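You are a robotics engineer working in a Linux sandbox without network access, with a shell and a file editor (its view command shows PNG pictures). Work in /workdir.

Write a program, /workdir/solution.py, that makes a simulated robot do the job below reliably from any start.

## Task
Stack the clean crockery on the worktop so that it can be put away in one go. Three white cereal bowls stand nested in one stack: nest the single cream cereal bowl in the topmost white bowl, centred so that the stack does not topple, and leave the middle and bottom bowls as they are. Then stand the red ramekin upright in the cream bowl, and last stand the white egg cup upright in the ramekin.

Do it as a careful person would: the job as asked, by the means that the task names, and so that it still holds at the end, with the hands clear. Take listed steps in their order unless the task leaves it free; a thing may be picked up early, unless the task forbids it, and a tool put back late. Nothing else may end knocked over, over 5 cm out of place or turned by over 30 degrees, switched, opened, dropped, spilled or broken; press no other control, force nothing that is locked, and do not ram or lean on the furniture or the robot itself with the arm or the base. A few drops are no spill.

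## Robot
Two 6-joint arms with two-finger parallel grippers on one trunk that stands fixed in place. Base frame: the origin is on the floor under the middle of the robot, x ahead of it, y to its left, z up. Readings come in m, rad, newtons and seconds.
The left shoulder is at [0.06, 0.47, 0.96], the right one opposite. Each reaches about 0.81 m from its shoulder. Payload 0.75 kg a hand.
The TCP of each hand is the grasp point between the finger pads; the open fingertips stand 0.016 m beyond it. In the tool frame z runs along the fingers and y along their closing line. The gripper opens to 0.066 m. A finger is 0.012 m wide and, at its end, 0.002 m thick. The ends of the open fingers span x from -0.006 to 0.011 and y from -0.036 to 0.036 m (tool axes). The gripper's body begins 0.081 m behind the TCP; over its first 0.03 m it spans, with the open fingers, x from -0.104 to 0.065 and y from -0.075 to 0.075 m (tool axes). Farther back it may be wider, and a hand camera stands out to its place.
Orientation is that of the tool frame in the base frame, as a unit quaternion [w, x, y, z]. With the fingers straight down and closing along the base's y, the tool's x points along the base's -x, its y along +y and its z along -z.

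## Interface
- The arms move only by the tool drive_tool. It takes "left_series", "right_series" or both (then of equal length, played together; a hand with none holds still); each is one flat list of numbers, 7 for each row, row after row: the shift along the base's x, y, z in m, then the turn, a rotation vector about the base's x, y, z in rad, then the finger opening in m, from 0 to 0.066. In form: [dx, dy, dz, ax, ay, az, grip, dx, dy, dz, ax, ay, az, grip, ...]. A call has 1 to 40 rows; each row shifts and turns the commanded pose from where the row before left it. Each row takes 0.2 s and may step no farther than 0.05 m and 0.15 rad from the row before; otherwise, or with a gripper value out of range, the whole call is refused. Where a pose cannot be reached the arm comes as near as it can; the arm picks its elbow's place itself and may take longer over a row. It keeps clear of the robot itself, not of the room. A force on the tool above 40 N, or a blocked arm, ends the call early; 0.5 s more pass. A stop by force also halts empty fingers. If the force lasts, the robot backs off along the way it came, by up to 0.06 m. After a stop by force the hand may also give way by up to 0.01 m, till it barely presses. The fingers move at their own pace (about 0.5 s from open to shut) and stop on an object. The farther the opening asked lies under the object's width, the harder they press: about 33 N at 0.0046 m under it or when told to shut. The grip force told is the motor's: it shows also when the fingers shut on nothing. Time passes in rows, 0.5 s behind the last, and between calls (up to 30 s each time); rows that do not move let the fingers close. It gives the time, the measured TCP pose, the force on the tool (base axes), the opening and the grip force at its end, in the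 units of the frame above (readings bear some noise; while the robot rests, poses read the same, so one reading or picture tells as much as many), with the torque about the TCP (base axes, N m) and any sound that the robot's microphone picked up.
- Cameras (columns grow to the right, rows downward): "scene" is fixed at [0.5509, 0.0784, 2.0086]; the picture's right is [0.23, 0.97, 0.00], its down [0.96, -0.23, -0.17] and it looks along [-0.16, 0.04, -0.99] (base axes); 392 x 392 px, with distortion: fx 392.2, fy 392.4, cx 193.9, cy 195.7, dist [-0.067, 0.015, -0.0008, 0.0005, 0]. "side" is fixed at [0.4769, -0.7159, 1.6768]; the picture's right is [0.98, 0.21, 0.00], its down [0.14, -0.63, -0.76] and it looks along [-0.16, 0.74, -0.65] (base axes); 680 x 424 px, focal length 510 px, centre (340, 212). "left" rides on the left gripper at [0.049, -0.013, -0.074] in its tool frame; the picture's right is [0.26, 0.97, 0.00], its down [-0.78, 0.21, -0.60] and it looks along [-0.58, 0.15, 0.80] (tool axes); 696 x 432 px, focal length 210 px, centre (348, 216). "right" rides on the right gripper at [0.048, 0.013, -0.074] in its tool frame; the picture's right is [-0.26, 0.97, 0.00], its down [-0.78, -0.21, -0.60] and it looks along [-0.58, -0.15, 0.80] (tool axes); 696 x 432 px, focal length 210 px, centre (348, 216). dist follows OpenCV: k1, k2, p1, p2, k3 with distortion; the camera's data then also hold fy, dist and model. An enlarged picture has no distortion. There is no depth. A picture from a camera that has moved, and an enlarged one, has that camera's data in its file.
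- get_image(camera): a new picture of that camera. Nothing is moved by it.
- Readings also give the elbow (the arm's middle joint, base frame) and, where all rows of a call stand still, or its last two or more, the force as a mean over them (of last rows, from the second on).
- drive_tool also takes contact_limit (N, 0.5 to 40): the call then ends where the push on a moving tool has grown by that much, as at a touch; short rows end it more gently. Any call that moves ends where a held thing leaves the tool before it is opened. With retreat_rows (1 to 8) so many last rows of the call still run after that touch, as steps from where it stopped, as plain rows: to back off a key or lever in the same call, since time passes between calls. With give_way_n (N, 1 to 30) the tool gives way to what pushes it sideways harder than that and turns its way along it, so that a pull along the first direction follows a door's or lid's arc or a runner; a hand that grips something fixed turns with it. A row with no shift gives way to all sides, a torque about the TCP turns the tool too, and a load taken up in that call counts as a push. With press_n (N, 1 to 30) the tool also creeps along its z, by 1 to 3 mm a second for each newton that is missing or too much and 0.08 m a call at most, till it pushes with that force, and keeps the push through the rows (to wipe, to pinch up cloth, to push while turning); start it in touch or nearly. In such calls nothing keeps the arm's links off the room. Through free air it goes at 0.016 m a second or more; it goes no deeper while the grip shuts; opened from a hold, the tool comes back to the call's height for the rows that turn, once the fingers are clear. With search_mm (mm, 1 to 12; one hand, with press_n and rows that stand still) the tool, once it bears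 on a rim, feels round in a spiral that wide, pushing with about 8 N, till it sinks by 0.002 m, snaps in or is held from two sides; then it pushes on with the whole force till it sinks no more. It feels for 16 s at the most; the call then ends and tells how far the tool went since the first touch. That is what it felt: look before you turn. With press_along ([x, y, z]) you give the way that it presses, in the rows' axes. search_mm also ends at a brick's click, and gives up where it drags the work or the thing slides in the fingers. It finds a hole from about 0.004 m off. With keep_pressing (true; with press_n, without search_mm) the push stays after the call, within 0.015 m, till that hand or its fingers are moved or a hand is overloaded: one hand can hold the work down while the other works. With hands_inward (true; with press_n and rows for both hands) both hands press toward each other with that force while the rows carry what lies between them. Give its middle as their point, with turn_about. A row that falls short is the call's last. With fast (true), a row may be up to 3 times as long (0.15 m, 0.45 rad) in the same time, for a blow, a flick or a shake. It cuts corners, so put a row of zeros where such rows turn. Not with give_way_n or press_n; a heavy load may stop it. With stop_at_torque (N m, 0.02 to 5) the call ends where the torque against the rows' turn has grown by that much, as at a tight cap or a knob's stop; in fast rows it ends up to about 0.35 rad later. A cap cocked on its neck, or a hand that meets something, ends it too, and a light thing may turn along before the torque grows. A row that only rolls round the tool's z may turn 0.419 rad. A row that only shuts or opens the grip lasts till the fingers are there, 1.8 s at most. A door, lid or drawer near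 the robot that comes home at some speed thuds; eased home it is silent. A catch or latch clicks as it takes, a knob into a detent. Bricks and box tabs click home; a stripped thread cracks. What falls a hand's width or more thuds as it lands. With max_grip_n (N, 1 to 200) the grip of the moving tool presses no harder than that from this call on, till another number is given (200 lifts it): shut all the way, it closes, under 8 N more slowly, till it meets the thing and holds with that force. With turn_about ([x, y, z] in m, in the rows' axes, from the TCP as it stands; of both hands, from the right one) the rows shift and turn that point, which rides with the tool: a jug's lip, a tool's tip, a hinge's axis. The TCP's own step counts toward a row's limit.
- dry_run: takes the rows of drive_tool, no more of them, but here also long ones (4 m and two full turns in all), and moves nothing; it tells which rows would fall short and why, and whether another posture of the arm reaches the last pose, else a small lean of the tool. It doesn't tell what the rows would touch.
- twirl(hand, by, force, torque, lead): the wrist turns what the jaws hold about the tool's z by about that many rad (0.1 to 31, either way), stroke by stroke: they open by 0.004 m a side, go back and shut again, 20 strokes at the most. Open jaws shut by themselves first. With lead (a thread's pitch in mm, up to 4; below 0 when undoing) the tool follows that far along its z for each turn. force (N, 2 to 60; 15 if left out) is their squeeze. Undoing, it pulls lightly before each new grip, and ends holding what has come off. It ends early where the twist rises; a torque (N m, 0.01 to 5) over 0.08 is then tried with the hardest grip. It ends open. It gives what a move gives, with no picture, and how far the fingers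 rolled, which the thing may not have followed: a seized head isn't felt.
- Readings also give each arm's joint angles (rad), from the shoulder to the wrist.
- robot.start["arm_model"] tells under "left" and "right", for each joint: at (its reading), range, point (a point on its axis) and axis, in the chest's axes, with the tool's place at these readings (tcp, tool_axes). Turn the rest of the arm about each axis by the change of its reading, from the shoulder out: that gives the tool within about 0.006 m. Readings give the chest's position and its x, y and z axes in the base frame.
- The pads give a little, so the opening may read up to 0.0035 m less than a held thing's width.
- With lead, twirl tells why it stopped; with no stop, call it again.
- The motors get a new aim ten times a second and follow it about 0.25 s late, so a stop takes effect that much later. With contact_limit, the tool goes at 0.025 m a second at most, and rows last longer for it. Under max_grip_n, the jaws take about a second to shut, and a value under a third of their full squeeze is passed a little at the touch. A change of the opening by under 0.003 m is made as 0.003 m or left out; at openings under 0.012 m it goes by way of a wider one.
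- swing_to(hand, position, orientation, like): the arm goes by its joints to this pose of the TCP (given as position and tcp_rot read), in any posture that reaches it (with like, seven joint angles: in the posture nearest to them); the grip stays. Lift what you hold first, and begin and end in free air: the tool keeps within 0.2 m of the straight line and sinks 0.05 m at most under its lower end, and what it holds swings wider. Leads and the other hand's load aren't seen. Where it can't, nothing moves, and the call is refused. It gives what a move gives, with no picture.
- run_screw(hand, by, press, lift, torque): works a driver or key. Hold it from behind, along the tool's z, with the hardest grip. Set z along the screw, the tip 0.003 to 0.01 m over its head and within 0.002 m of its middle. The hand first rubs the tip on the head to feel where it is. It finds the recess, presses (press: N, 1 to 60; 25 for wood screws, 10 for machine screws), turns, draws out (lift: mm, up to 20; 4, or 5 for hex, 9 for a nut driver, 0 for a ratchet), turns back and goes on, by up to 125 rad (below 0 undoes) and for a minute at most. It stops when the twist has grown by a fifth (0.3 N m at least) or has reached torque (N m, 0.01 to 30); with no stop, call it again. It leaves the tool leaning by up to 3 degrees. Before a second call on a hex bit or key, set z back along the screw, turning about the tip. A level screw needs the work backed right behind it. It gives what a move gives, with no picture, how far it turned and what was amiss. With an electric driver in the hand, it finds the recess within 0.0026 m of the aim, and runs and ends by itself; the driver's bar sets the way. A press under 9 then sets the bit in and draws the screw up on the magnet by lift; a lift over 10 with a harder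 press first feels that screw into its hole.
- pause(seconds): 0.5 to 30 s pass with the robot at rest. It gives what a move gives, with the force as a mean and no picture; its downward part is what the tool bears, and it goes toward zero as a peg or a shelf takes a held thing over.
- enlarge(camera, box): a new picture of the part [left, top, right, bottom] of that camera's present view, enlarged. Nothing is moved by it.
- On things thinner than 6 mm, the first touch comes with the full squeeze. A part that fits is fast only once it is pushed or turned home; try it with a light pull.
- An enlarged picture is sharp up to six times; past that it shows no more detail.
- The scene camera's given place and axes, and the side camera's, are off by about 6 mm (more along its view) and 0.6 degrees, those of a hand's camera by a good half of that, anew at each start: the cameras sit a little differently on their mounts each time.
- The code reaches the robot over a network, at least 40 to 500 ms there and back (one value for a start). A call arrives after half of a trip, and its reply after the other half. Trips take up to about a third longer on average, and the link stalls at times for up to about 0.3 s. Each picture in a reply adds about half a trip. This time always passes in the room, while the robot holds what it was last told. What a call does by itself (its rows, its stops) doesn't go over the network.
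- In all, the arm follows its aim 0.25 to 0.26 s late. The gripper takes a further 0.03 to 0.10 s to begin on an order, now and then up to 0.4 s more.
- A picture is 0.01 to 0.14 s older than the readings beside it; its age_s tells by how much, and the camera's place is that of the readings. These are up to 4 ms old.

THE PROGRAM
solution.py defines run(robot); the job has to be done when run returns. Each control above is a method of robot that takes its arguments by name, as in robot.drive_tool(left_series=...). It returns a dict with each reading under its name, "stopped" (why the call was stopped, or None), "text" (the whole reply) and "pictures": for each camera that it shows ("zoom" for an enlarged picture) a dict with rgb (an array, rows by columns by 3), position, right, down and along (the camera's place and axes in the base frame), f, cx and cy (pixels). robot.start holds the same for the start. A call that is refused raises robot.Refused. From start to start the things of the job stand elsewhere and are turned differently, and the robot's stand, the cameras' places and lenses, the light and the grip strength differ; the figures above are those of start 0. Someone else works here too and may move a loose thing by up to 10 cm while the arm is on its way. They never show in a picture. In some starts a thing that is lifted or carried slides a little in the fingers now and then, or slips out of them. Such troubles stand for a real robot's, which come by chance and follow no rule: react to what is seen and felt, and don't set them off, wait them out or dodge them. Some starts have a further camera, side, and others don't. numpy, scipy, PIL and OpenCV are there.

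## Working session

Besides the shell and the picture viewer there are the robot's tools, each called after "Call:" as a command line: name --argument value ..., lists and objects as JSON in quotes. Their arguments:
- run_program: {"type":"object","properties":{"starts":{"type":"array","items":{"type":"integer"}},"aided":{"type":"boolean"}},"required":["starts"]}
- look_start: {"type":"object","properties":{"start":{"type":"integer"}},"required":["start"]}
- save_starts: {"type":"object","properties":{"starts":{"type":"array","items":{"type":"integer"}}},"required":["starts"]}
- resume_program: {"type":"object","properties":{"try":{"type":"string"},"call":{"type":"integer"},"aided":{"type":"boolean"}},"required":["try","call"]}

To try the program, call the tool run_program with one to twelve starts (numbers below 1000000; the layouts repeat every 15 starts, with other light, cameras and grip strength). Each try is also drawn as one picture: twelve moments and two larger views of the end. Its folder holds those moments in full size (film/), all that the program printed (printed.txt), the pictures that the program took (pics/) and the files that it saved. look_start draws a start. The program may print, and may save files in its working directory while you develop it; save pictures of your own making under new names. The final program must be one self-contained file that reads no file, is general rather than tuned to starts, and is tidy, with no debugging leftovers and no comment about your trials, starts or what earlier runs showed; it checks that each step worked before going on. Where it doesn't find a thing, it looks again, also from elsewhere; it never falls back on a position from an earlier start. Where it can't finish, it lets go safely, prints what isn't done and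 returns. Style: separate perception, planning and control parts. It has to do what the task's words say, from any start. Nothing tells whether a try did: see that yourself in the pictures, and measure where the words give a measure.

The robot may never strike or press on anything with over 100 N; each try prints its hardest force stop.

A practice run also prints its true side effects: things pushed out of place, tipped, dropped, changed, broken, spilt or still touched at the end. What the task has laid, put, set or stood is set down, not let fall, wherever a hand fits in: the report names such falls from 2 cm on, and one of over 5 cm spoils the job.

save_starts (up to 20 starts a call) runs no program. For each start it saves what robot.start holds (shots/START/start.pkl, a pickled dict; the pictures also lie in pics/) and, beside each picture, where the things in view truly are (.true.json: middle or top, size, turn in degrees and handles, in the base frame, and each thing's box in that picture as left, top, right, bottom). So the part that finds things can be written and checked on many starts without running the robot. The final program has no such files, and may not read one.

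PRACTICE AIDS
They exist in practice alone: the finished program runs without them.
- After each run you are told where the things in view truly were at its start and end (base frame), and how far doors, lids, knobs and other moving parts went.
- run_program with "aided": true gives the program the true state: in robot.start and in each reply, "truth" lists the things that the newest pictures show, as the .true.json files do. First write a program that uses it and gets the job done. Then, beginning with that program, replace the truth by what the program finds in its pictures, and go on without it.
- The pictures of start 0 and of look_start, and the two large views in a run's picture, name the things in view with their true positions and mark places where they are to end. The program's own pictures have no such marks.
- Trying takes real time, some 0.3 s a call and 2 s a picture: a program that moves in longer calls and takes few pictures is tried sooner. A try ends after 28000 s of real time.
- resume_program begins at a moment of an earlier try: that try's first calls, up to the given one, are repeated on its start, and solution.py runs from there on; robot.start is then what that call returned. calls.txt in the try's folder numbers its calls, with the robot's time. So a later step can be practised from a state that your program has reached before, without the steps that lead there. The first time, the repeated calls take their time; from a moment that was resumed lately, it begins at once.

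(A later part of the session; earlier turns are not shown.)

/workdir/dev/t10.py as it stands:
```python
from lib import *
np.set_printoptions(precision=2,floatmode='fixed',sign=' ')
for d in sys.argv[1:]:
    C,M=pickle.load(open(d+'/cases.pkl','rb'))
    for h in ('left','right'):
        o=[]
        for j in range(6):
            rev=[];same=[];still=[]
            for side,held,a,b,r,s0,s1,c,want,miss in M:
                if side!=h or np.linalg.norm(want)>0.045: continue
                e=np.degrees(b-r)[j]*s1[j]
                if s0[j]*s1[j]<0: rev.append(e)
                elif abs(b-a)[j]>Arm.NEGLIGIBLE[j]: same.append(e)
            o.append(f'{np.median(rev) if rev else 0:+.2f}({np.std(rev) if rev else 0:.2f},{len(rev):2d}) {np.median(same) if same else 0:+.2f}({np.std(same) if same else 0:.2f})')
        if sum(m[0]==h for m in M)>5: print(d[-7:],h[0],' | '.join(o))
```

```bash
cd /workdir && for d in 1 3 11; do echo == $d; grep -B6 -A4 -E "Setback" runs/007_start$d/dev.txt | cut -c1-230; done; echo; grep -A32 "PICK egg" runs/007_start3/dev.txt | cut -c1-200; cd dev; python3 t10.py ../runs/007_start*
```

```text
== 1
   #5 t15 r rows 4 want [ 8.  -3.5  1.5] miss [ 0.3 -1.5 -0.6]  [ 372.3   36.9 1058.4] gap 34.1 f 0 F [-10. -16.  -7.]  
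P2 locate True cream 1.00/126 fits 3 offset [-6.3 16.2 -1.2] change [-6.3 16.2 -1.2] twist [-1.5 -1.3  1.7] 
>> t15 PICK cream bowl right cost 3.0 depth 18 skew 20
   #7 t18 r rows 7 want [  5.5 -14.5 -43. ] miss [ 0.9  2.1 -3.7]  [ 379.2   24.3 1011.5] gap 34.1 f 0 F [16. 25.  7.]  
   #8 t19 r rows 3 want [-0.9 -2.1  3.7] miss [ 0.5 -0.3 -0.6]  [ 378.8   21.9 1014.6] gap 34.1 f 0 F [17. 25.  7.]  
P3 locate False cream 0.20/180 fits 5 offset [-6.3 16.2 -1.2] change [0. 0. 0.] twist [-1.5 -1.3  1.7] TRUE [516. -50. 944.] tilt 0
>> Setback: the cream bowl is not where it was
   #10 t22 r rows 10 want [-10.1   0.1  38.7] miss [-0.7 -0.8  0.6]  [ 368.4   21.1 1053.6] gap 34.1 f 0 F [ -2.  -5. -11.]  
   #11 t27 r rows 23 want [ -81.9 -561.2  115.8] miss [ 1.  -3.6  5.6]  [ 287.5 -543.7 1175. ] gap 34.1 f 0 F [ -8.   5. -14.]  
P4 survey missing [] {'cream': [516.0, -40.0], 'ramek': [338.0, -380.0], 'egg c': [528.0, -267.0]} ['TRUE [516. -50. 944.] tilt 0', 'TRUE [ 335. -385.  933.] tilt 0', 'TRUE [ 528. -273.  941.] tilt 0']
   #13 t38 r rows 34 want [ 230.7  403.9 -115.3] miss [-3.9  3.   8.3]  [ 514.3 -136.8 1068. ] gap 34.1 f 0 F [5. 3. 6.]  
== 3
P24 survey missing [] {'ramek': [410.0, -324.0], 'egg c': [644.0, -325.0]} ['TRUE [ 411. -314.  933.] tilt 0', 'TRUE [ 646. -313.  941.] tilt 0']
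   #69 t132 r rows 13 want [ 127.4  183.  -127. ] miss [-6.8  2.  -1.3]  [ 410.1 -359.  1037.9] gap 34.2 f 0 F [ 1. -1.  7.]  
P25 locate True ramek 0.80/185 fits 1 offset [-1.5 -6.1 -2.1] change [ 5.3  1.5 -1.6] twist [-0.4 -0.6  0.4] 
>> t132 PICK ramekin right cost 6.8 depth 18 skew 20
   #71 t135 r rows 6 want [  1.5  -3.7 -41.7] miss [-1.8 -0.2  0.3]  [ 409.8 -362.7  996.1] gap 34.2 f 0 F [0. 2. 7.]  
P26 locate False ramek 0.09/221 fits 5 offset [-1.5 -6.1 -2.1] change [0. 0. 0.] twist [-0.4 -0.6  0.4] TRUE [ 458. -387.  933.] tilt 0
>> Setback: the ramekin is not where it was
   #73 t139 r rows 10 want [ 0.1 -2.7 39.9] miss [ 2.1  1.5 -0.9]  [ 411.9 -364.  1034.7] gap 34.2 f 0 F [ 1.  1. -9.]  
   #74 t142 r rows 13 want [-125.4 -176.1  134.7] miss [ 2.6 -3.2  2.5]  [ 289.1 -543.3 1171.9] gap 34.2 f 0 F [ 9. -1.  6.]  
P27 survey missing [] {'ramek': [454.0, -401.0], 'egg c': [644.0, -325.0]} ['TRUE [ 458. -387.  933.] tilt 0', 'TRUE [ 646. -313.  941.] tilt 0']
   #76 t151 r rows 13 want [ 159.1  104.6 -131.1] miss [-5.8  1.3 -3.8]  [ 442.4 -437.4 1037. ] gap 34.2 f 0 F [6. 1. 6.]  
== 11
P1 survey missing [] {'white': [521.0, -26.0], 'cream': [586.0, 235.0], 'ramek': [420.0, -174.0], 'egg c': [549.0, -252.0]} ['TRUE [594. 227. 944.] tilt 0', 'TRUE [ 427. -175.  933.] tilt 0', 'TRUE [ 559. -254.  941.] tilt 0']
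   #4 t13 l rows 23 want [ 223.4 -337.7 -112.3] miss [-2.1  1.9  0.2]  [ 508.4  204.3 1055.9] gap 33.9 f 0 F [2. 1. 6.]  
P2 locate True cream 1.00/114 fits 1 offset [-5.9  5.8 -5. ] change [-5.9  5.8 -5. ] twist [0.5 1.4 0.8] 
>> t13 PICK cream bowl left cost 4.7 depth 15 skew -40
   #6 t16 l rows 6 want [  8.   -8.1 -40.1] miss [ 0.8 -1.  -0.1]  [ 517.3  195.7 1015.6] gap 33.9 f 0 F [ 1. -1.  6.]  
P3 locate False cream 0.21/128 fits 5 offset [-5.9  5.8 -5. ] change [0. 0. 0.] twist [0.5 1.4 0.8] TRUE [505. 261. 944.] tilt 0
>> Setback: the cream bowl is not where it was
   #8 t19 l rows 10 want [-8.3 -5.  38.8] miss [ 0.9 -1.6 -5.7]  [ 510.   189.6 1048.6] gap 33.9 f 0 F [ 2. -1. -7.]  
   #9 t24 l rows 22 want [-223.5  350.5  120.8] miss [ 3.6 -4.3  0.5]  [ 290.1  535.8 1169.9] gap 33.9 f 0 F [ 6. -1. -0.]  
P4 survey missing [] {'cream': [497.0, 267.0], 'ramek': [420.0, -174.0], 'egg c': [548.0, -252.0]} ['TRUE [505. 261. 944.] tilt 0', 'TRUE [ 427. -175.  933.] tilt 0', 'TRUE [ 559. -254.  941.] tilt 0']
   #11 t31 l rows 22 want [ 131.  -283.4 -109.2] miss [-0.9  1.7  1. ]  [ 420.2  254.1 1061.7] gap 33.9 f 0 F [ 16. -16.   5.]  

>> t212 PICK egg cup right cost 1.9 depth 18 skew -45
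   #113 t215 r rows 7 want [ -4.    3.4 -45.4] miss [-0.2 -3.1  3.1]  [ 636.8 -317.4 1006.9] gap 65.4 f 0 F [ 1. -1.  6.]  
   #114 t216 r rows 3 want [ 0.2  3.1 -3.1] miss [-0.3 -0.8 -1.1]  [ 636.7 -315.1 1002.7] gap 65.4 f 0 F [-18.  -2.  -2.]  
P43 locate True egg c 0.98/91 fits 1 offset [ -1.2 -15.7  -1.2] change [-0.3 -0.2  0.7] twist [ 0.1 -1.3  0.3] 
   #116 t219 r rows 10 want [ -0.2   0.7 -40. ] miss [-1.4 -0.6  0.6]  [ 635.9 -314.7  963.7] gap 65.4 f 0 F [ 2. -0.  6.]  
P44 locate True egg c 0.98/130 fits 1 offset [ -1.5 -15.6   0.4] change [-0.3  0.1  1.5] twist [-0.1 -1.2  0.3] 
   #118 t221 r rows 3 want [ 1.2  0.  -2.3] miss [-1.4  1.2 -0.7]  [ 636.2 -313.   960.8] gap 65.4 f 0 F [3. 0. 6.]  
   #119 t222 r rows 3 want [ 1.4 -1.2  0.7] miss [-0.1  0.5 -1.6]  [ 637.5 -313.7  959.9] gap 65.4 f 0 F [-17.  -2.  -2.]  
P45 locate True egg c 0.98/119 fits 1 offset [ -1.5 -15.9   0.4] change [-0.  -0.2 -0. ] twist [-0.1 -1.2  0.3] 
   #121 t224 r rows 3 d [0. 0. 0.] [0. 0. 0.] g0 -> [ 638.2 -314.6  960.6] gap 46.5 f 34 F [-12.  -2.   1.]  
P46 measure True egg c 0.96/99 fits 1 centre [ 644.5 -325.7  940.5] tilt 0.6 slid [-0.5 -0.7  0.3] [-0.5  0.4 -0.5] depth 18.7 TRUE [ 646. -314.  941.] tilt 0
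   #123 t227 r rows 10 want [ 0.  0. 40.] miss [ 0.3  1.3 -9.3]  [ 638.9 -313.   991.3] gap 46.5 f 33 F [ 7.  3. -7.]  
P47 measure True egg c 0.96/96 fits 1 centre [ 645.3 -323.9  971.5] tilt 0.5 slid [-0.  -0.   0.1] [-0.   0.1 -0.1] depth 18.7 TRUE [ 646. -312.  972.] tilt 1
   #125 t232 r rows 18 want [-93.5 180.  152.9] miss [-2.6  0.7  7.1]  [ 543.5 -131.9 1151.8] gap 44.4 f 26 F [-19. -12. -14.]  
P48 measure True egg c 0.87/70 fits 1 centre [ 548.8 -139.7 1139.5] tilt 0.3 slid [ 5.6  0.5 -4.9] [ 0.1 -0.3  0.1] depth 26.1 TRUE [ 550. -124. 1141.] tilt 2
P48 locate True cream 1.00/55 ramek 0.96/49 fits 1 offset [ -4.9 -13.8   1.6] change [-3.4  2.   1.3] twist [-0.4 -2.3  0.3] 
   #127 t234 r rows 6 want [  4.5  -3.8 -12.2] miss [-1.7 -0.2  0.1]  [ 546.9 -134.9 1140. ] gap 44.4 f 26 F [3. 2. 6.]  
P49 measure True egg c 0.90/74 fits 1 centre [ 548.5 -141.6 1129.2] tilt 0.3 slid [ 0.   0.1 -0.2] [-0.1 -0.1 -0.1] depth 26.3 TRUE [ 553. -128. 1129.] tilt 1
P49 locate True cream 1.00/59 ramek 0.94/53 fits 1 offset [ -4.9 -13.4   1.7] change [-0.   0.5  0.1] twist [-0.4 -2.4  0.3] 
   #129 t238 r rows 10 want [  1.3  -0.5 -35.8] miss [ 0.7  0.  -6.6]  [ 549.4 -135.  1098. ] gap 43.2 f 29 F [23. 14.  7.]  
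   #130 t239 r rows 3 want [-0.7 -0.   6.6] miss [ 0.8  0.3 -1.2]  [ 549.5 -134.7 1103.4] gap 43.2 f 29 F [-0.  2. -9.]  
P50 measure True egg c 0.72/75 fits 4 centre [ 552.3 -138.7 1096.8] tilt 0.8 slid [ 4.6 -0.6 -1.4] [0.2 0.7 0.2] depth 30.5 TRUE [ 556. -128. 1099.] tilt 2
P50 locate True cream 0.97/74 ramek 0.87/73 fits 1 offset [ -4.4 -13.5   2.3] change [ 0.6 -0.1  0.6] twist [-0.3 -2.2  0.4] 
   #132 t241 r rows 3 want [-2.9 -2.7 -3.8] miss [-0.7 -0.7 -0.4]  [ 546.4 -137.7 1099.5] gap 43.2 f 30 F [22. 12.  7.]  
P51 measure True egg c 0.82/66 fits 4 centre [ 548.8 -142.6 1094.6] tilt 0.6 slid [ 0.1  0.1 -1.7] [ 0.2 -0.2  0.2] depth 31.8 TRUE [ 553. -130. 1095.] tilt 2
P51 locate True cream 0.99/91 ramek 0.90/72 fits 1 offset [ -4.1 -13.2   2.5] change [0.2 0.2 0.1] twist [-0.4 -2.1  0.4] 
   #134 t244 r rows 9 want [  0.8   0.8 -29.2] miss [-1.  -1.9  2.5]  [ 546.4 -138.2 1073. ] gap 43.2 f 30 F [20. 11.  7.]  
   #135 t246 r rows 3 want [ 1.   1.9 -2.5] miss [-0.9 -1.   0.5]  [ 546.5 -137.3 1071. ] gap 43.2 f 29 F [5. 3. 5.]  
P52 measure True egg c 0.87/35 fits 1 centre [ 549.1 -142.5 1066.8] tilt 0.4 slid [ 0.   0.1 -0.8] [0.2 0.2 0.2] depth 32.3 TRUE [ 553. -130. 1066.] tilt 2
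P52 locate True cream 1.00/174 ramek 0.96/85 fits 1 offset [ -4.  -13.    2.5] change [0.2 0.3 0. ] twist [-0.8 -1.9  0.4] 
   #137 t248 r rows 7 want [  0.6   0.7 -15.2] miss [-0.9 -0.7  2.5]  [ 546.6 -136.7 1058.5] gap 43.2 f 30 F [5. 3. 6.]  
   #138 t249 r rows 3 want [ 0.9  0.7 -2.5] miss [-0.7 -0.7  2.4]  [ 546.8 -136.7 1058.4] gap 43.2 f 29 F [-14.  -7.  -4.]  
   #139 t251 r rows 3 want [ 0.7  0.7 -2.4] miss [-0.6  0.6 -0.4]  [ 546.9 -135.4 1055.6] gap 43.2 f 30 F [-17.  -9.  -8.]  
_start0 l +0.10(0.08, 4) -0.02(0.22) | +0.51(0.23, 4) -0.01(0.14) | +0.51(0.17, 5) +0.01(0.29) | +0.16(0.13, 2) +0.00(0.00) | +0.19(0.21, 5) -0.14(0.32) | +0.35(0.05, 3) +0.04(0.41)
_start0 r +0.09(0.12,10) +0.03(0.11) | +0.24(0.29,11) +0.12(0.43) | -0.04(0.59,15) -0.02(0.43) | +0.14(0.20, 8) -0.11(0.32) | +0.10(0.41,11) -0.09(0.23) | +0.30(0.27, 7) -0.08(0.35)
_start1 r +0.02(0.13,20) -0.06(0.10) | +0.25(0.61,11) +0.05(0.32) | +0.20(0.52,15) +0.03(0.30) | +0.11(0.25,11) -0.03(0.41) | +0.27(0.42,14) +0.02(0.36) | +0.12(0.37,11) +0.05(0.39)
start11 l +0.11(0.10, 8) +0.00(0.15) | +0.31(0.53, 7) +0.07(0.32) | +0.14(0.47, 7) +0.01(0.90) | +0.29(0.17, 4) -0.07(0.35) | +0.02(0.46, 6) -0.02(0.58) | +0.27(0.41, 8) -0.12(0.38)
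start11 r +0.06(0.11,18) -0.10(0.10) | +0.25(0.47,14) +0.13(0.27) | -0.18(0.58,17) +0.07(0.46) | +0.28(0.35, 8) +0.01(0.40) | -0.01(0.34,16) -0.12(0.33) | +0.30(0.52,12) +0.05(0.53)
start13 r +0.16(0.20,11) +0.03(0.13) | +0.32(0.42,14) +0.13(0.28) | +0.36(0.41,13) +0.01(0.42) | -0.01(0.46, 7) -0.10(0.34) | +0.24(0.42,12) -0.03(0.30) | +0.15(0.51, 7) +0.04(0.37)
_start3 l -0.01(0.08, 5) -0.05(0.06) | +0.44(0.10, 4) +0.22(0.37) | +0.09(0.34, 4) +0.19(0.08) | -0.08(0.18, 3) +0.09(0.13) | -0.08(0.55, 2) +0.15(0.04) | -0.04(0.07, 2) -0.16(0.23)
_start3 r +0.06(0.10,20) +0.03(0.13) | +0.42(0.60,20) +0.09(0.33) | -0.05(1.03,25) -0.10(0.49) | +0.29(0.36,15) -0.00(0.36) | +0.07(1.00,23) +0.05(0.32) | +0.13(0.52,16) +0.00(0.46)
_start7 l +0.05(0.11, 4) +0.04(0.09) | +0.83(0.51, 4) +0.03(0.13) | +0.41(0.25, 3) -0.00(0.29) | -0.17(0.14, 2) -0.04(0.16) | +0.20(0.15, 3) -0.05(0.25) | +0.28(0.23, 6) +0.27(0.30)
_start7 r -0.01(0.05,12) +0.00(0.08) | +0.38(0.18, 4) +0.03(0.29) | +0.13(0.43,13) -0.12(0.51) | +0.17(0.23, 8) -0.07(0.25) | -0.15(0.30,12) -0.14(0.45) | +0.29(0.29, 5) -0.20(0.29)
```

Call:
run_program --starts '[17,19,20,21,23,24,25,27,29,30,31,34]' --aided true

```text
start 17: the program ran to its end; ended at 180 s after 107 calls; force stops 0; side effects: none; picture: runs/008_start17/film.png
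truly, at the start (base frame, m): cereal bowl middle [0.469, 0.066, 0.944], turned -102.0 degrees; cereal bowl top [0.44, -0.19, 0.967], turned -90.0 degrees; ramekin middle [0.478, -0.34, 0.933], turned 101.0 degrees; bowl top [0.469, 0.066, 0.918], turned -102.0 degrees; egg cup middle [0.622, -0.258, 0.941], turned 96.0 degrees; ramekin top [0.478, -0.34, 0.918], turned 101.0 degrees; cereal bowl middle [0.44, -0.19, 0.993], turned -90.0 degrees; cereal bowl middle [0.44, -0.19, 0.969], turned -90.0 degrees; cereal bowl middle [0.44, -0.19, 0.944], turned -90.0 degrees; right hotplate lid middle [0.617, 0.575, 0.904], turned to -0.0 degrees (shut 0.0, open 88.0)
truly, at the end (base frame, m): cereal bowl middle [0.441, -0.191, 1.018], turned -113.0 degrees; cereal bowl top [0.44, -0.19, 0.967], turned -90.0 degrees; ramekin middle [0.44, -0.191, 1.022], turned 119.0 degrees; bowl top [0.441, -0.191, 0.992], turned -113.0 degrees; egg cup middle [0.443, -0.188, 1.038], turned 126.0 degrees; ramekin top [0.439, -0.192, 1.007], turned 119.0 degrees; cereal bowl middle [0.44, -0.19, 0.993], turned -90.0 degrees; right hotplate lid middle [0.617, 0.575, 0.904], turned to -0.0 degrees (shut 0.0, open 88.0); cereal bowl middle [0.44, -0.19, 0.969], turned -90.0 degrees; cereal bowl middle [0.44, -0.19, 0.944], turned -90.0 degrees
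truly, parts that move: right hotplate lid turns from 0 (shut) to 88 (open) degrees: -0 at the start, -0 to -0 on the way, -0 at the end; right unit top drawer slides from 0 (shut) to 420 (open) mm: 0 at the start, 0 to 0 on the way, 0 at the end; salt mill head turns from 0 (shut) to 360 (open) degrees: 0 at the start, 0 to 0 on the way, 0 at the end
t19 PICK cream bowl right cost 3.8 depth 18 skew -30
t73 PICK ramekin right cost 1.6 depth 22 skew 0
Setback: the ramekin is not where it was
t89 PICK ramekin right cost 1.5 depth 22 skew 0
t136 PICK egg cup right cost 1.6 depth 19 skew -40
Done: all is stacked.
end t180 calls 108 pictures 42 cpu 19

start 19: the program ran to its end; ended at 178 s after 105 calls; force stops 0; side effects: none; picture: runs/008_start19/film.png
truly, at the start (base frame, m): cereal bowl middle [0.38, 0.169, 0.944], turned -85.0 degrees; cereal bowl top [0.349, -0.08, 0.967], turned -90.0 degrees; ramekin middle [0.319, -0.333, 0.933], turned 136.0 degrees; bowl top [0.38, 0.169, 0.918], turned -85.0 degrees; egg cup middle [0.517, -0.269, 0.941], turned 171.0 degrees; ramekin top [0.319, -0.333, 0.918], turned 136.0 degrees; cereal bowl middle [0.349, -0.08, 0.993], turned -90.0 degrees; cereal bowl middle [0.349, -0.08, 0.969], turned -90.0 degrees; cereal bowl middle [0.349, -0.08, 0.944], turned -90.0 degrees; right hotplate lid middle [0.567, 0.575, 0.904], turned to -0.0 degrees (shut 0.0, open 88.0)
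truly, at the end (base frame, m): cereal bowl middle [0.35, -0.08, 1.018], turned -99.0 degrees; cereal bowl top [0.349, -0.08, 0.967], turned -90.0 degrees; ramekin middle [0.35, -0.08, 1.022], turned 173.0 degrees; bowl top [0.35, -0.08, 0.992], turned -99.0 degrees; egg cup middle [0.349, -0.08, 1.038], turned -159.0 degrees; ramekin top [0.35, -0.08, 1.007], turned 173.0 degrees; right hotplate lid middle [0.567, 0.575, 0.904], turned to -0.0 degrees (shut 0.0, open 88.0)
truly, parts that move: right hotplate lid turns from 0 (shut) to 88 (open) degrees: -0 at the start, -0 to -0 on the way, -0 at the end; salt mill head turns from 0 (shut) to 360 (open) degrees: 0 at the start, 0 to 0 on the way, 0 at the end
t18 PICK cream bowl left cost 3.0 depth 18 skew -20
t27 slid [3.7 2.  3.8] [ 1.5 -1.4  0.9] depth 14.5
t76 PICK ramekin right cost 0.7 depth 26 skew 0
t134 PICK egg cup right cost 0.2 depth 21 skew 20
Done: all is stacked.
end t178 calls 106 pictures 42 cpu 17

start 20: the program ran to its end; ended at 396 s after 187 calls; force stops 0; side effects: ramekin broken; picture: runs/008_start20/film.png
truly, at the start (base frame, m): cereal bowl middle [0.472, 0.166, 0.944], turned 4.0 degrees; cereal bowl top [0.423, -0.03, 0.967], turned -90.0 degrees; ramekin middle [0.349, -0.268, 0.933], turned 63.0 degrees; bowl top [0.472, 0.166, 0.918], turned 4.0 degrees; egg cup middle [0.606, -0.161, 0.941], turned 97.0 degrees; ramekin top [0.349, -0.268, 0.918], turned 63.0 degrees; right hotplate lid middle [0.567, 0.625, 0.904], turned to -0.0 degrees (shut 0.0, open 88.0)
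truly, at the end (base frame, m): cereal bowl middle [0.422, -0.028, 1.018], turned 7.0 degrees; cereal bowl top [0.423, -0.03, 0.967], turned -90.0 degrees; ramekin middle [7.943, -32.051, -60.022], turned 110.0 degrees; bowl top [0.422, -0.028, 0.992], turned 7.0 degrees; egg cup middle [0.606, -0.161, 0.941], turned 97.0 degrees; right hotplate lid middle [0.567, 0.625, 0.904], turned to -0.0 degrees (shut 0.0, open 88.0)
truly, parts that move: right hotplate lid turns from 0 (shut) to 88 (open) degrees: -0 at the start, -0 to -0 on the way, -0 at the end; salt mill head turns from 0 (shut) to 360 (open) degrees: 0 at the start, 0 to 0 on the way, 0 at the end; right unit top drawer slides from 0 (shut) to 420 (open) mm: 0 at the start, 0 to 0 on the way, 0 at the end
 -32051. -60022.] tilt 163')]
t202 missing [('ramekin', 'TRUE [  7943. -32051. -60022.] tilt 163')]
t202 missing [('ramekin', 'TRUE [  7943. -32051. -60022.] tilt 163')]
Setback: the ramekin can't be found
t219 missing [('ramekin', 'TRUE [  7943. -32051. -60022.] tilt 163')]
t219 missing [('ramekin', 'TRUE [  7943. -32051. -60022.] tilt 163')]
t226 missing [('ramekin', 'TRUE [  7943. -32051. -60022.] tilt 163')]
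t226 missing [('ramekin', 'TRUE [  7943. -32051. -60022.] tilt 163')]
Setback: the ramekin can't be found
t242 missing [('ramekin', 'TRUE [  7943. -32051. -60022.] tilt 163')]
t242 missing [('ramekin', 'TRUE [  7943. -32051. -60022.] tilt 163')]
t249 missing [('ramekin', 'TRUE [  7943. -32051. -60022.] tilt 163')]
t249 missing [('ramekin', 'TRUE [  7943. -32051. -60022.] tilt 163')]
Setback: the ramekin can't be found
t268 missing [('ramekin', 'TRUE [  7943. -32051. -60022.] tilt 163')]
t268 missing [('ramekin', 'TRUE [  7943. -32051. -60022.] tilt 163')]
t276 missing [('ramekin', 'TRUE [  7943. -32051. -60022.] tilt 163')]
t276 missing [('ramekin', 'TRUE [  7943. -32051. -60022.] tilt 163')]
Setback: the ramekin can't be found
t294 missing [('ramekin', 'TRUE [  7943. -32051. -60022.] tilt 163')]
t294 missing [('ramekin', 'TRUE [  7943. -32051. -60022.] tilt 163')]
t302 missing [('ramekin', 'TRUE [  7943. -32051. -60022.] tilt 163')]
t302 missing [('ramekin', 'TRUE [  7943. -32051. -60022.] tilt 163')]
Setback: the ramekin can't be found
t321 missing [('ramekin', 'TRUE [  7943. -32051. -60022.] tilt 163')]
t321 missing [('ramekin', 'TRUE [  7943. -32051. -60022.] tilt 163')]
t328 missing [('ramekin', 'TRUE [  7943. -32051. -60022.] tilt 163')]
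t328 missing [('ramekin', 'TRUE [  7943. -32051. -60022.] tilt 163')]
Setback: the ramekin can't be found
t344 missing [('ramekin', 'TRUE [  7943. -32051. -60022.] tilt 163')]
t344 missing [('ramekin', 'TRUE [  7943. -32051. -60022.] tilt 163')]
t351 missing [('ramekin', 'TRUE [  7943. -32051. -60022.] tilt 163')]
t351 missing [('ramekin', 'TRUE [  7943. -32051. -60022.] tilt 163')]
Setback: the ramekin can't be found
t370 missing [('ramekin', 'TRUE [  7943. -32051. -60022.] tilt 163')]
t370 missing [('ramekin', 'TRUE [  7943. -32051. -60022.] tilt 163')]
t378 missing [('ramekin', 'TRUE [  7943. -32051. -60022.] tilt 163')]
t378 missing [('ramekin', 'TRUE [  7943. -32051. -60022.] tilt 163')]
Setback: the ramekin can't be found
Not done: ramekin, egg cup not on the pile.
end t396 calls 188 pictures 80 cpu 55

start 21: the program ran to its end; ended at 164 s after 105 calls; force stops 0; side effects: none; picture: runs/008_start21/film.png
truly, at the start (base frame, m): cereal bowl middle [0.498, -0.007, 0.944], turned 139.0 degrees; cereal bowl top [0.44, -0.212, 0.967], turned -90.0 degrees; ramekin middle [0.379, -0.402, 0.933], turned 175.0 degrees; bowl top [0.498, -0.007, 0.918], turned 139.0 degrees; egg cup middle [0.487, -0.392, 0.941], turned -129.0 degrees; ramekin top [0.379, -0.402, 0.918], turned 175.0 degrees; cereal bowl middle [0.44, -0.212, 0.993], turned -90.0 degrees; cereal bowl middle [0.44, -0.212, 0.969], turned -90.0 degrees; cereal bowl middle [0.44, -0.212, 0.944], turned -90.0 degrees; right hotplate lid middle [0.617, 0.575, 0.904], turned to -0.0 degrees (shut 0.0, open 88.0)
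truly, at the end (base frame, m): cereal bowl middle [0.438, -0.214, 1.018], turned 138.0 degrees; cereal bowl top [0.44, -0.212, 0.967], turned -90.0 degrees; ramekin middle [0.438, -0.214, 1.022], turned -156.0 degrees; bowl top [0.438, -0.214, 0.992], turned 138.0 degrees; egg cup middle [0.439, -0.213, 1.038], turned -109.0 degrees; ramekin top [0.438, -0.214, 1.007], turned -156.0 degrees; cereal bowl middle [0.44, -0.212, 0.993], turned -90.0 degrees; cereal bowl middle [0.44, -0.212, 0.969], turned -90.0 degrees; right hotplate lid middle [0.617, 0.575, 0.904], turned to -0.0 degrees (shut 0.0, open 88.0); cereal bowl middle [0.44, -0.212, 0.944], turned -90.0 degrees
truly, parts that move: right hotplate lid turns from 0 (shut) to 88 (open) degrees: -0 at the start, -0 to -0 on the way, -0 at the end; right unit top drawer slides from 0 (shut) to 420 (open) mm: 0 at the start, 0 to 0 on the way, 0 at the end
t14 PICK cream bowl right cost 2.3 depth 18 skew -10
Setback: the cream bowl is not where it was
t40 PICK cream bowl right cost 4.6 depth 18 skew 30
t84 PICK ramekin right cost 1.1 depth 22 skew 0
t123 PICK egg cup right cost 0.2 depth 22 skew 15
Done: all is stacked.
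end t164 calls 106 pictures 43 cpu 19

start 23: the program ran to its end; ended at 189 s after 103 calls; force stops 0; side effects: none; picture: runs/008_start23/film.png
truly, at the start (base frame, m): cereal bowl middle [0.523, 0.262, 0.944], turned 25.0 degrees; cereal bowl top [0.35, 0.07, 0.967], turned -90.0 degrees; ramekin middle [0.323, -0.197, 0.933], turned -52.0 degrees; bowl top [0.523, 0.262, 0.918], turned 25.0 degrees; egg cup middle [0.442, -0.067, 0.941], turned -172.0 degrees; ramekin top [0.323, -0.197, 0.918], turned -52.0 degrees; cereal bowl middle [0.35, 0.07, 0.993], turned -90.0 degrees; cereal bowl middle [0.35, 0.07, 0.969], turned -90.0 degrees; right hotplate lid middle [0.567, 0.725, 0.904], turned to -0.0 degrees (shut 0.0, open 88.0)
truly, at the end (base frame, m): cereal bowl middle [0.351, 0.073, 1.018], turned -2.0 degrees; cereal bowl top [0.35, 0.07, 0.967], turned -90.0 degrees; ramekin middle [0.352, 0.073, 1.022], turned -30.0 degrees; bowl top [0.351, 0.073, 0.992], turned -2.0 degrees; egg cup middle [0.352, 0.074, 1.038], turned -160.0 degrees; ramekin top [0.352, 0.072, 1.007], turned -30.0 degrees; right hotplate lid middle [0.567, 0.725, 0.904], turned to -0.0 degrees (shut 0.0, open 88.0)
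truly, parts that move: right hotplate lid turns from 0 (shut) to 88 (open) degrees: -0 at the start, -0 to -0 on the way, -0 at the end; right unit top drawer slides from 0 (shut) to 420 (open) mm: 0 at the start, 0 to 0 on the way, 0 at the end; salt mill head turns from 0 (shut) to 360 (open) degrees: 0 at the start, 0 to 0 on the way, 0 at the end; right unit middle drawer slides from 0 (shut) to 420 (open) mm: 0 at the start, 0 to 0 on the way, 0 at the end
t12 PICK cream bowl left cost 0.9 depth 18 skew 0
t65 PICK ramekin right cost 6.8 depth 18 skew 30
t133 PICK egg cup right cost 2.3 depth 18 skew -45
Done: all is stacked.
end t189 calls 104 pictures 40 cpu 24

start 24: the program ran to its end; ended at 164 s after 95 calls; force stops 0; side effects: none; picture: runs/008_start24/film.png
truly, at the start (base frame, m): cereal bowl middle [0.412, 0.048, 0.944], turned 115.0 degrees; cereal bowl top [0.39, -0.26, 0.967], turned -90.0 degrees; ramekin middle [0.328, -0.416, 0.933], turned -83.0 degrees; bowl top [0.412, 0.048, 0.918], turned 115.0 degrees; egg cup middle [0.55, -0.329, 0.941], turned 154.0 degrees; ramekin top [0.328, -0.416, 0.918], turned -83.0 degrees; cereal bowl middle [0.39, -0.26, 0.993], turned -90.0 degrees; cereal bowl middle [0.39, -0.26, 0.969], turned -90.0 degrees; cereal bowl middle [0.39, -0.26, 0.944], turned -90.0 degrees; right hotplate lid middle [0.567, 0.525, 0.904], turned to -0.0 degrees (shut 0.0, open 88.0)
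truly, at the end (base frame, m): cereal bowl middle [0.388, -0.261, 1.018], turned 90.0 degrees; cereal bowl top [0.39, -0.26, 0.967], turned -90.0 degrees; ramekin middle [0.387, -0.261, 1.022], turned -61.0 degrees; bowl top [0.388, -0.261, 0.992], turned 90.0 degrees; egg cup middle [0.387, -0.261, 1.038], turned 173.0 degrees; ramekin top [0.387, -0.261, 1.007], turned -61.0 degrees; cereal bowl middle [0.39, -0.26, 0.993], turned -90.0 degrees; cereal bowl middle [0.39, -0.26, 0.969], turned -90.0 degrees; cereal bowl middle [0.39, -0.26, 0.944], turned -90.0 degrees; right hotplate lid middle [0.567, 0.525, 0.904], turned to -0.0 degrees (shut 0.0, open 88.0)
truly, parts that move: right hotplate lid turns from 0 (shut) to 88 (open) degrees: -0 at the start, -0 to -0 on the way, -0 at the end; right unit top drawer slides from 0 (shut) to 420 (open) mm: 0 at the start, 0 to 0 on the way, 0 at the end; salt mill head turns from 0 (shut) to 360 (open) degrees: 0 at the start, 0 to 0 on the way, 0 at the end
t14 PICK cream bowl right cost 1.3 depth 18 skew 0
t64 PICK ramekin right cost 0.7 depth 26 skew 0
t118 PICK egg cup right cost 1.0 depth 22 skew 5
Done: all is stacked.
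end t164 calls 96 pictures 40 cpu 16

start 25: the program ran to its end; ended at 177 s after 99 calls; force stops 0; side effects: none; picture: runs/008_start25/film.png
truly, at the start (base frame, m): cereal bowl middle [0.432, 0.129, 0.944], turned -49.0 degrees; cereal bowl top [0.394, -0.13, 0.967], turned -90.0 degrees; ramekin middle [0.383, -0.344, 0.933], turned 125.0 degrees; bowl top [0.432, 0.129, 0.918], turned -49.0 degrees; egg cup middle [0.557, -0.39, 0.941], turned -102.0 degrees; ramekin top [0.383, -0.344, 0.918], turned 125.0 degrees; cereal bowl middle [0.394, -0.13, 0.993], turned -90.0 degrees; cereal bowl middle [0.394, -0.13, 0.969], turned -90.0 degrees; cereal bowl middle [0.394, -0.13, 0.944], turned -90.0 degrees; right hotplate lid middle [0.617, 0.525, 0.904], turned to -0.0 degrees (shut 0.0, open 88.0)
truly, at the end (base frame, m): cereal bowl middle [0.393, -0.13, 1.018], turned -130.0 degrees; cereal bowl top [0.394, -0.13, 0.967], turned -90.0 degrees; ramekin middle [0.392, -0.131, 1.022], turned 152.0 degrees; bowl top [0.393, -0.13, 0.992], turned -130.0 degrees; egg cup middle [0.393, -0.13, 1.038], turned -62.0 degrees; ramekin top [0.392, -0.131, 1.007], turned 152.0 degrees; right hotplate lid middle [0.617, 0.525, 0.904], turned to -0.0 degrees (shut 0.0, open 88.0)
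truly, parts that move: right hotplate lid turns from 0 (shut) to 88 (open) degrees: -0 at the start, -0 to -0 on the way, -0 at the end; right unit top drawer slides from 0 (shut) to 420 (open) mm: 0 at the start, 0 to 0 on the way, 0 at the end; salt mill head turns from 0 (shut) to 360 (open) degrees: 0 at the start, 0 to 0 on the way, 0 at the end
t18 PICK cream bowl left cost 4.9 depth 15 skew -40
t78 PICK ramekin right cost 0.8 depth 26 skew 0
t128 PICK egg cup right cost 0.3 depth 22 skew 15
Done: all is stacked.
end t177 calls 100 pictures 39 cpu 19

start 27: the program ran to its end; ended at 152 s after 99 calls; force stops 0; side effects: none; picture: runs/008_start27/film.png
truly, at the start (base frame, m): cereal bowl middle [0.41, 0.232, 0.944], turned 54.0 degrees; cereal bowl top [0.39, -0.015, 0.967], turned -90.0 degrees; ramekin middle [0.326, -0.232, 0.933], turned 171.0 degrees; bowl top [0.41, 0.232, 0.918], turned 54.0 degrees; egg cup middle [0.549, -0.18, 0.941], turned 103.0 degrees; ramekin top [0.326, -0.232, 0.918], turned 171.0 degrees; right hotplate lid middle [0.567, 0.725, 0.904], turned to -0.0 degrees (shut 0.0, open 88.0)
truly, at the end (base frame, m): cereal bowl middle [0.391, -0.013, 1.018], turned 51.0 degrees; cereal bowl top [0.39, -0.015, 0.967], turned -90.0 degrees; ramekin middle [0.391, -0.012, 1.022], turned -175.0 degrees; bowl top [0.391, -0.013, 0.992], turned 51.0 degrees; egg cup middle [0.392, -0.011, 1.038], turned 133.0 degrees; ramekin top [0.391, -0.012, 1.007], turned -175.0 degrees; right hotplate lid middle [0.567, 0.725, 0.904], turned to -0.0 degrees (shut 0.0, open 88.0)
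truly, parts that move: right hotplate lid turns from 0 (shut) to 88 (open) degrees: -0 at the start, -0 to -0 on the way, -0 at the end; right unit top drawer slides from 0 (shut) to 420 (open) mm: 0 at the start, 0 to 0 on the way, 0 at the end; salt mill head turns from 0 (shut) to 360 (open) degrees: 0 at the start, 0 to 0 on the way, 0 at the end
t11 PICK cream bowl left cost 1.3 depth 18 skew 0
t56 PICK ramekin right cost 3.7 depth 18 skew 20
t107 PICK egg cup right cost 1.5 depth 20 skew 35
Done: all is stacked.
end t152 calls 100 pictures 39 cpu 17

start 29: the program ran to its end; ended at 365 s after 184 calls; force stops 0; side effects: none; picture: runs/008_start29/film.png
truly, at the start (base frame, m): cereal bowl middle [0.512, 0.136, 0.944], turned 16.0 degrees; cereal bowl top [0.355, -0.13, 0.967], turned -90.0 degrees; ramekin middle [0.394, -0.265, 0.933], turned -94.0 degrees; bowl top [0.512, 0.136, 0.918], turned 16.0 degrees; egg cup middle [0.573, -0.26, 0.941], turned 152.0 degrees; ramekin top [0.394, -0.265, 0.918], turned -94.0 degrees; right hotplate lid middle [0.567, 0.525, 0.904], turned to -0.0 degrees (shut 0.0, open 88.0); cereal bowl middle [0.355, -0.13, 0.993], turned -90.0 degrees; cereal bowl middle [0.355, -0.13, 0.969], turned -90.0 degrees; cereal bowl middle [0.355, -0.13, 0.944], turned -90.0 degrees
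truly, at the end (base frame, m): cereal bowl middle [0.356, -0.137, 1.021], turned -18.0 degrees; cereal bowl top [0.355, -0.131, 0.967], turned -90.0 degrees; ramekin middle [0.394, -0.265, 0.933], turned -94.0 degrees; bowl top [0.357, -0.139, 0.995], turned -18.0 degrees; egg cup middle [0.573, -0.26, 0.941], turned 152.0 degrees; ramekin top [0.394, -0.265, 0.918], turned -94.0 degrees; right hotplate lid middle [0.567, 0.525, 0.904], turned to -0.0 degrees (shut 0.0, open 88.0)
truly, parts that move: right hotplate lid turns from 0 (shut) to 88 (open) degrees: -0 at the start, -0 to -0 on the way, -0 at the end
owl', 'TRUE [ 356. -137. 1021.] tilt 4'), ('ramekin', 'TRUE [ 394. -265.  933.] tilt 0')]
t201 missing [('cream bowl', 'TRUE [ 356. -137. 1021.] tilt 4')]
t209 missing [('cream bowl', 'TRUE [ 356. -137. 1021.] tilt 4')]
t209 missing [('cream bowl', 'TRUE [ 356. -137. 1021.] tilt 4')]
Setback: the cream bowl can't be found
t223 missing [('cream bowl', 'TRUE [ 356. -137. 1021.] tilt 4'), ('ramekin', 'TRUE [ 394. -265.  933.] tilt 0')]
t223 missing [('cream bowl', 'TRUE [ 356. -137. 1021.] tilt 4')]
t231 missing [('cream bowl', 'TRUE [ 356. -137. 1021.] tilt 4')]
t231 missing [('cream bowl', 'TRUE [ 356. -137. 1021.] tilt 4')]
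Setback: the cream bowl can't be found
t248 missing [('cream bowl', 'TRUE [ 356. -137. 1021.] tilt 4'), ('ramekin', 'TRUE [ 394. -265.  933.] tilt 0')]
t248 missing [('cream bowl', 'TRUE [ 356. -137. 1021.] tilt 4')]
t256 missing [('cream bowl', 'TRUE [ 356. -137. 1021.] tilt 4')]
t256 missing [('cream bowl', 'TRUE [ 356. -137. 1021.] tilt 4')]
Setback: the cream bowl can't be found
t271 missing [('cream bowl', 'TRUE [ 356. -137. 1021.] tilt 4'), ('ramekin', 'TRUE [ 394. -265.  933.] tilt 0')]
t271 missing [('cream bowl', 'TRUE [ 356. -137. 1021.] tilt 4')]
t278 missing [('cream bowl', 'TRUE [ 356. -137. 1021.] tilt 4')]
t278 missing [('cream bowl', 'TRUE [ 356. -137. 1021.] tilt 4')]
Setback: the cream bowl can't be found
t294 missing [('cream bowl', 'TRUE [ 356. -137. 1021.] tilt 4'), ('ramekin', 'TRUE [ 394. -265.  933.] tilt 0')]
t294 missing [('cream bowl', 'TRUE [ 356. -137. 1021.] tilt 4')]
t301 missing [('cream bowl', 'TRUE [ 356. -137. 1021.] tilt 4')]
t301 missing [('cream bowl', 'TRUE [ 356. -137. 1021.] tilt 4')]
Setback: the cream bowl can't be found
t316 missing [('cream bowl', 'TRUE [ 356. -137. 1021.] tilt 4'), ('ramekin', 'TRUE [ 394. -265.  933.] tilt 0')]
t316 missing [('cream bowl', 'TRUE [ 356. -137. 1021.] tilt 4')]
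t324 missing [('cream bowl', 'TRUE [ 356. -137. 1021.] tilt 4')]
t324 missing [('cream bowl', 'TRUE [ 356. -137. 1021.] tilt 4')]
Setback: the cream bowl can't be found
t341 missing [('cream bowl', 'TRUE [ 356. -137. 1021.] tilt 4'), ('ramekin', 'TRUE [ 394. -265.  933.] tilt 0')]
t341 missing [('cream bowl', 'TRUE [ 356. -137. 1021.] tilt 4')]
t348 missing [('cream bowl', 'TRUE [ 356. -137. 1021.] tilt 4')]
t348 missing [('cream bowl', 'TRUE [ 356. -137. 1021.] tilt 4')]
Setback: the cream bowl can't be found
Not done: cream bowl, ramekin, egg cup not on the pile.
end t365 calls 185 pictures 79 cpu 56

start 30: the program ran to its end; ended at 165 s after 106 calls; force stops 0; side effects: none; picture: runs/008_start30/film.png
truly, at the start (base frame, m): cereal bowl middle [0.433, 0.213, 0.944], turned -107.0 degrees; cereal bowl top [0.39, 0.02, 0.967], turned -90.0 degrees; ramekin middle [0.35, -0.132, 0.933], turned -156.0 degrees; bowl top [0.433, 0.213, 0.918], turned -107.0 degrees; egg cup middle [0.585, -0.216, 0.941], turned 155.0 degrees; ramekin top [0.35, -0.132, 0.918], turned -156.0 degrees; right hotplate lid middle [0.567, 0.575, 0.904], turned to -0.0 degrees (shut 0.0, open 88.0)
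truly, at the end (base frame, m): cereal bowl middle [0.389, 0.021, 1.018], turned -108.0 degrees; cereal bowl top [0.39, 0.02, 0.967], turned -90.0 degrees; ramekin middle [0.389, 0.021, 1.022], turned -155.0 degrees; bowl top [0.389, 0.021, 0.992], turned -108.0 degrees; egg cup middle [0.385, 0.023, 1.038], turned -175.0 degrees; ramekin top [0.389, 0.021, 1.007], turned -155.0 degrees; right hotplate lid middle [0.567, 0.575, 0.904], turned to -0.0 degrees (shut 0.0, open 88.0)
truly, parts that move: right hotplate lid turns from 0 (shut) to 88 (open) degrees: -0 at the start, -0 to -0 on the way, -0 at the end; right unit middle drawer slides from 0 (shut) to 420 (open) mm: 0 at the start, 0 to 0 on the way, 0 at the end; salt mill head turns from 0 (shut) to 360 (open) degrees: 0 at the start, 0 to 0 on the way, 0 at the end
t11 PICK cream bowl left cost 1.1 depth 18 skew 0
t64 PICK ramekin right cost 5.3 depth 18 skew 20
t117 PICK egg cup right cost 1.7 depth 18 skew -45
Done: all is stacked.
end t165 calls 107 pictures 41 cpu 24

start 31: the program ran to its end; ended at 212 s after 114 calls; force stops 0; side effects: none; picture: runs/008_start31/film.png
truly, at the start (base frame, m): cereal bowl middle [0.456, 0.029, 0.944], turned -73.0 degrees; cereal bowl top [0.39, -0.164, 0.967], turned -90.0 degrees; ramekin middle [0.335, -0.385, 0.933], turned 156.0 degrees; bowl top [0.456, 0.029, 0.918], turned -73.0 degrees; egg cup middle [0.528, -0.273, 0.941], turned -173.0 degrees; ramekin top [0.335, -0.385, 0.918], turned 156.0 degrees; cereal bowl middle [0.39, -0.164, 0.993], turned -90.0 degrees; cereal bowl middle [0.39, -0.164, 0.969], turned -90.0 degrees; cereal bowl middle [0.39, -0.164, 0.944], turned -90.0 degrees; right hotplate lid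 middle [0.567, 0.525, 0.904], turned to -0.0 degrees (shut 0.0, open 88.0)
truly, at the end (base frame, m): cereal bowl middle [0.39, -0.165, 1.018], turned -82.0 degrees; cereal bowl top [0.39, -0.164, 0.967], turned -90.0 degrees; ramekin middle [0.39, -0.166, 1.022], turned -166.0 degrees; bowl top [0.39, -0.165, 0.992], turned -82.0 degrees; egg cup middle [0.387, -0.165, 1.038], turned -147.0 degrees; ramekin top [0.391, -0.166, 1.007], turned -166.0 degrees; right hotplate lid middle [0.567, 0.525, 0.904], turned to -0.0 degrees (shut 0.0, open 88.0); cereal bowl middle [0.39, -0.164, 0.993], turned -90.0 degrees; cereal bowl middle [0.39, -0.164, 0.969], turned -90.0 degrees
truly, parts that move: right hotplate lid turns from 0 (shut) to 88 (open) degrees: -0 at the start, -0 to -0 on the way, -0 at the end; right unit top drawer slides from 0 (shut) to 420 (open) mm: 0 at the start, 0 to 0 on the way, 0 at the end; salt mill head turns from 0 (shut) to 360 (open) degrees: 0 at the start, 0 to 0 on the way, 0 at the end
t15 PICK cream bowl right cost 2.8 depth 18 skew 20
t74 PICK ramekin right cost 1.0 depth 22 skew 0
Setback: the right arm stopped in row 8 (right hand): the held thing left the tool; the commanded pose is now
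t98 PICK ramekin right cost 1.0 depth 22 skew 0
t160 PICK egg cup right cost 1.6 depth 20 skew -30
Done: all is stacked.
end t212 calls 115 pictures 45 cpu 18

start 34: the program ran to its end; ended at 161 s after 93 calls; force stops 0; side effects: none; picture: runs/008_start34/film.png
truly, at the start (base frame, m): cereal bowl middle [0.38, 0.169, 0.944], turned -85.0 degrees; cereal bowl top [0.349, -0.08, 0.967], turned -90.0 degrees; ramekin middle [0.319, -0.333, 0.933], turned 136.0 degrees; bowl top [0.38, 0.169, 0.918], turned -85.0 degrees; egg cup middle [0.517, -0.269, 0.941], turned 171.0 degrees; ramekin top [0.319, -0.333, 0.918], turned 136.0 degrees; cereal bowl middle [0.349, -0.08, 0.993], turned -90.0 degrees; cereal bowl middle [0.349, -0.08, 0.969], turned -90.0 degrees; cereal bowl middle [0.349, -0.08, 0.944], turned -90.0 degrees; right hotplate lid middle [0.567, 0.575, 0.904], turned to -0.0 degrees (shut 0.0, open 88.0)
truly, at the end (base frame, m): cereal bowl middle [0.349, -0.078, 1.018], turned -73.0 degrees; cereal bowl top [0.349, -0.08, 0.967], turned -90.0 degrees; ramekin middle [0.349, -0.079, 1.022], turned 162.0 degrees; bowl top [0.349, -0.078, 0.992], turned -73.0 degrees; egg cup middle [0.351, -0.076, 1.038], turned -159.0 degrees; ramekin top [0.349, -0.079, 1.007], turned 162.0 degrees; right hotplate lid middle [0.567, 0.575, 0.904], turned to -0.0 degrees (shut 0.0, open 88.0)
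truly, parts that move: right hotplate lid turns from 0 (shut) to 88 (open) degrees: -0 at the start, -0 to -0 on the way, -0 at the end; salt mill head turns from 0 (shut) to 360 (open) degrees: 0 at the start, 0 to 0 on the way, 0 at the end
t13 PICK cream bowl left cost 2.7 depth 18 skew -10
t65 PICK ramekin right cost 0.7 depth 26 skew 10
t120 PICK egg cup right cost 0.4 depth 21 skew 20
Done: all is stacked.
end t161 calls 94 pictures 39 cpu 18
```

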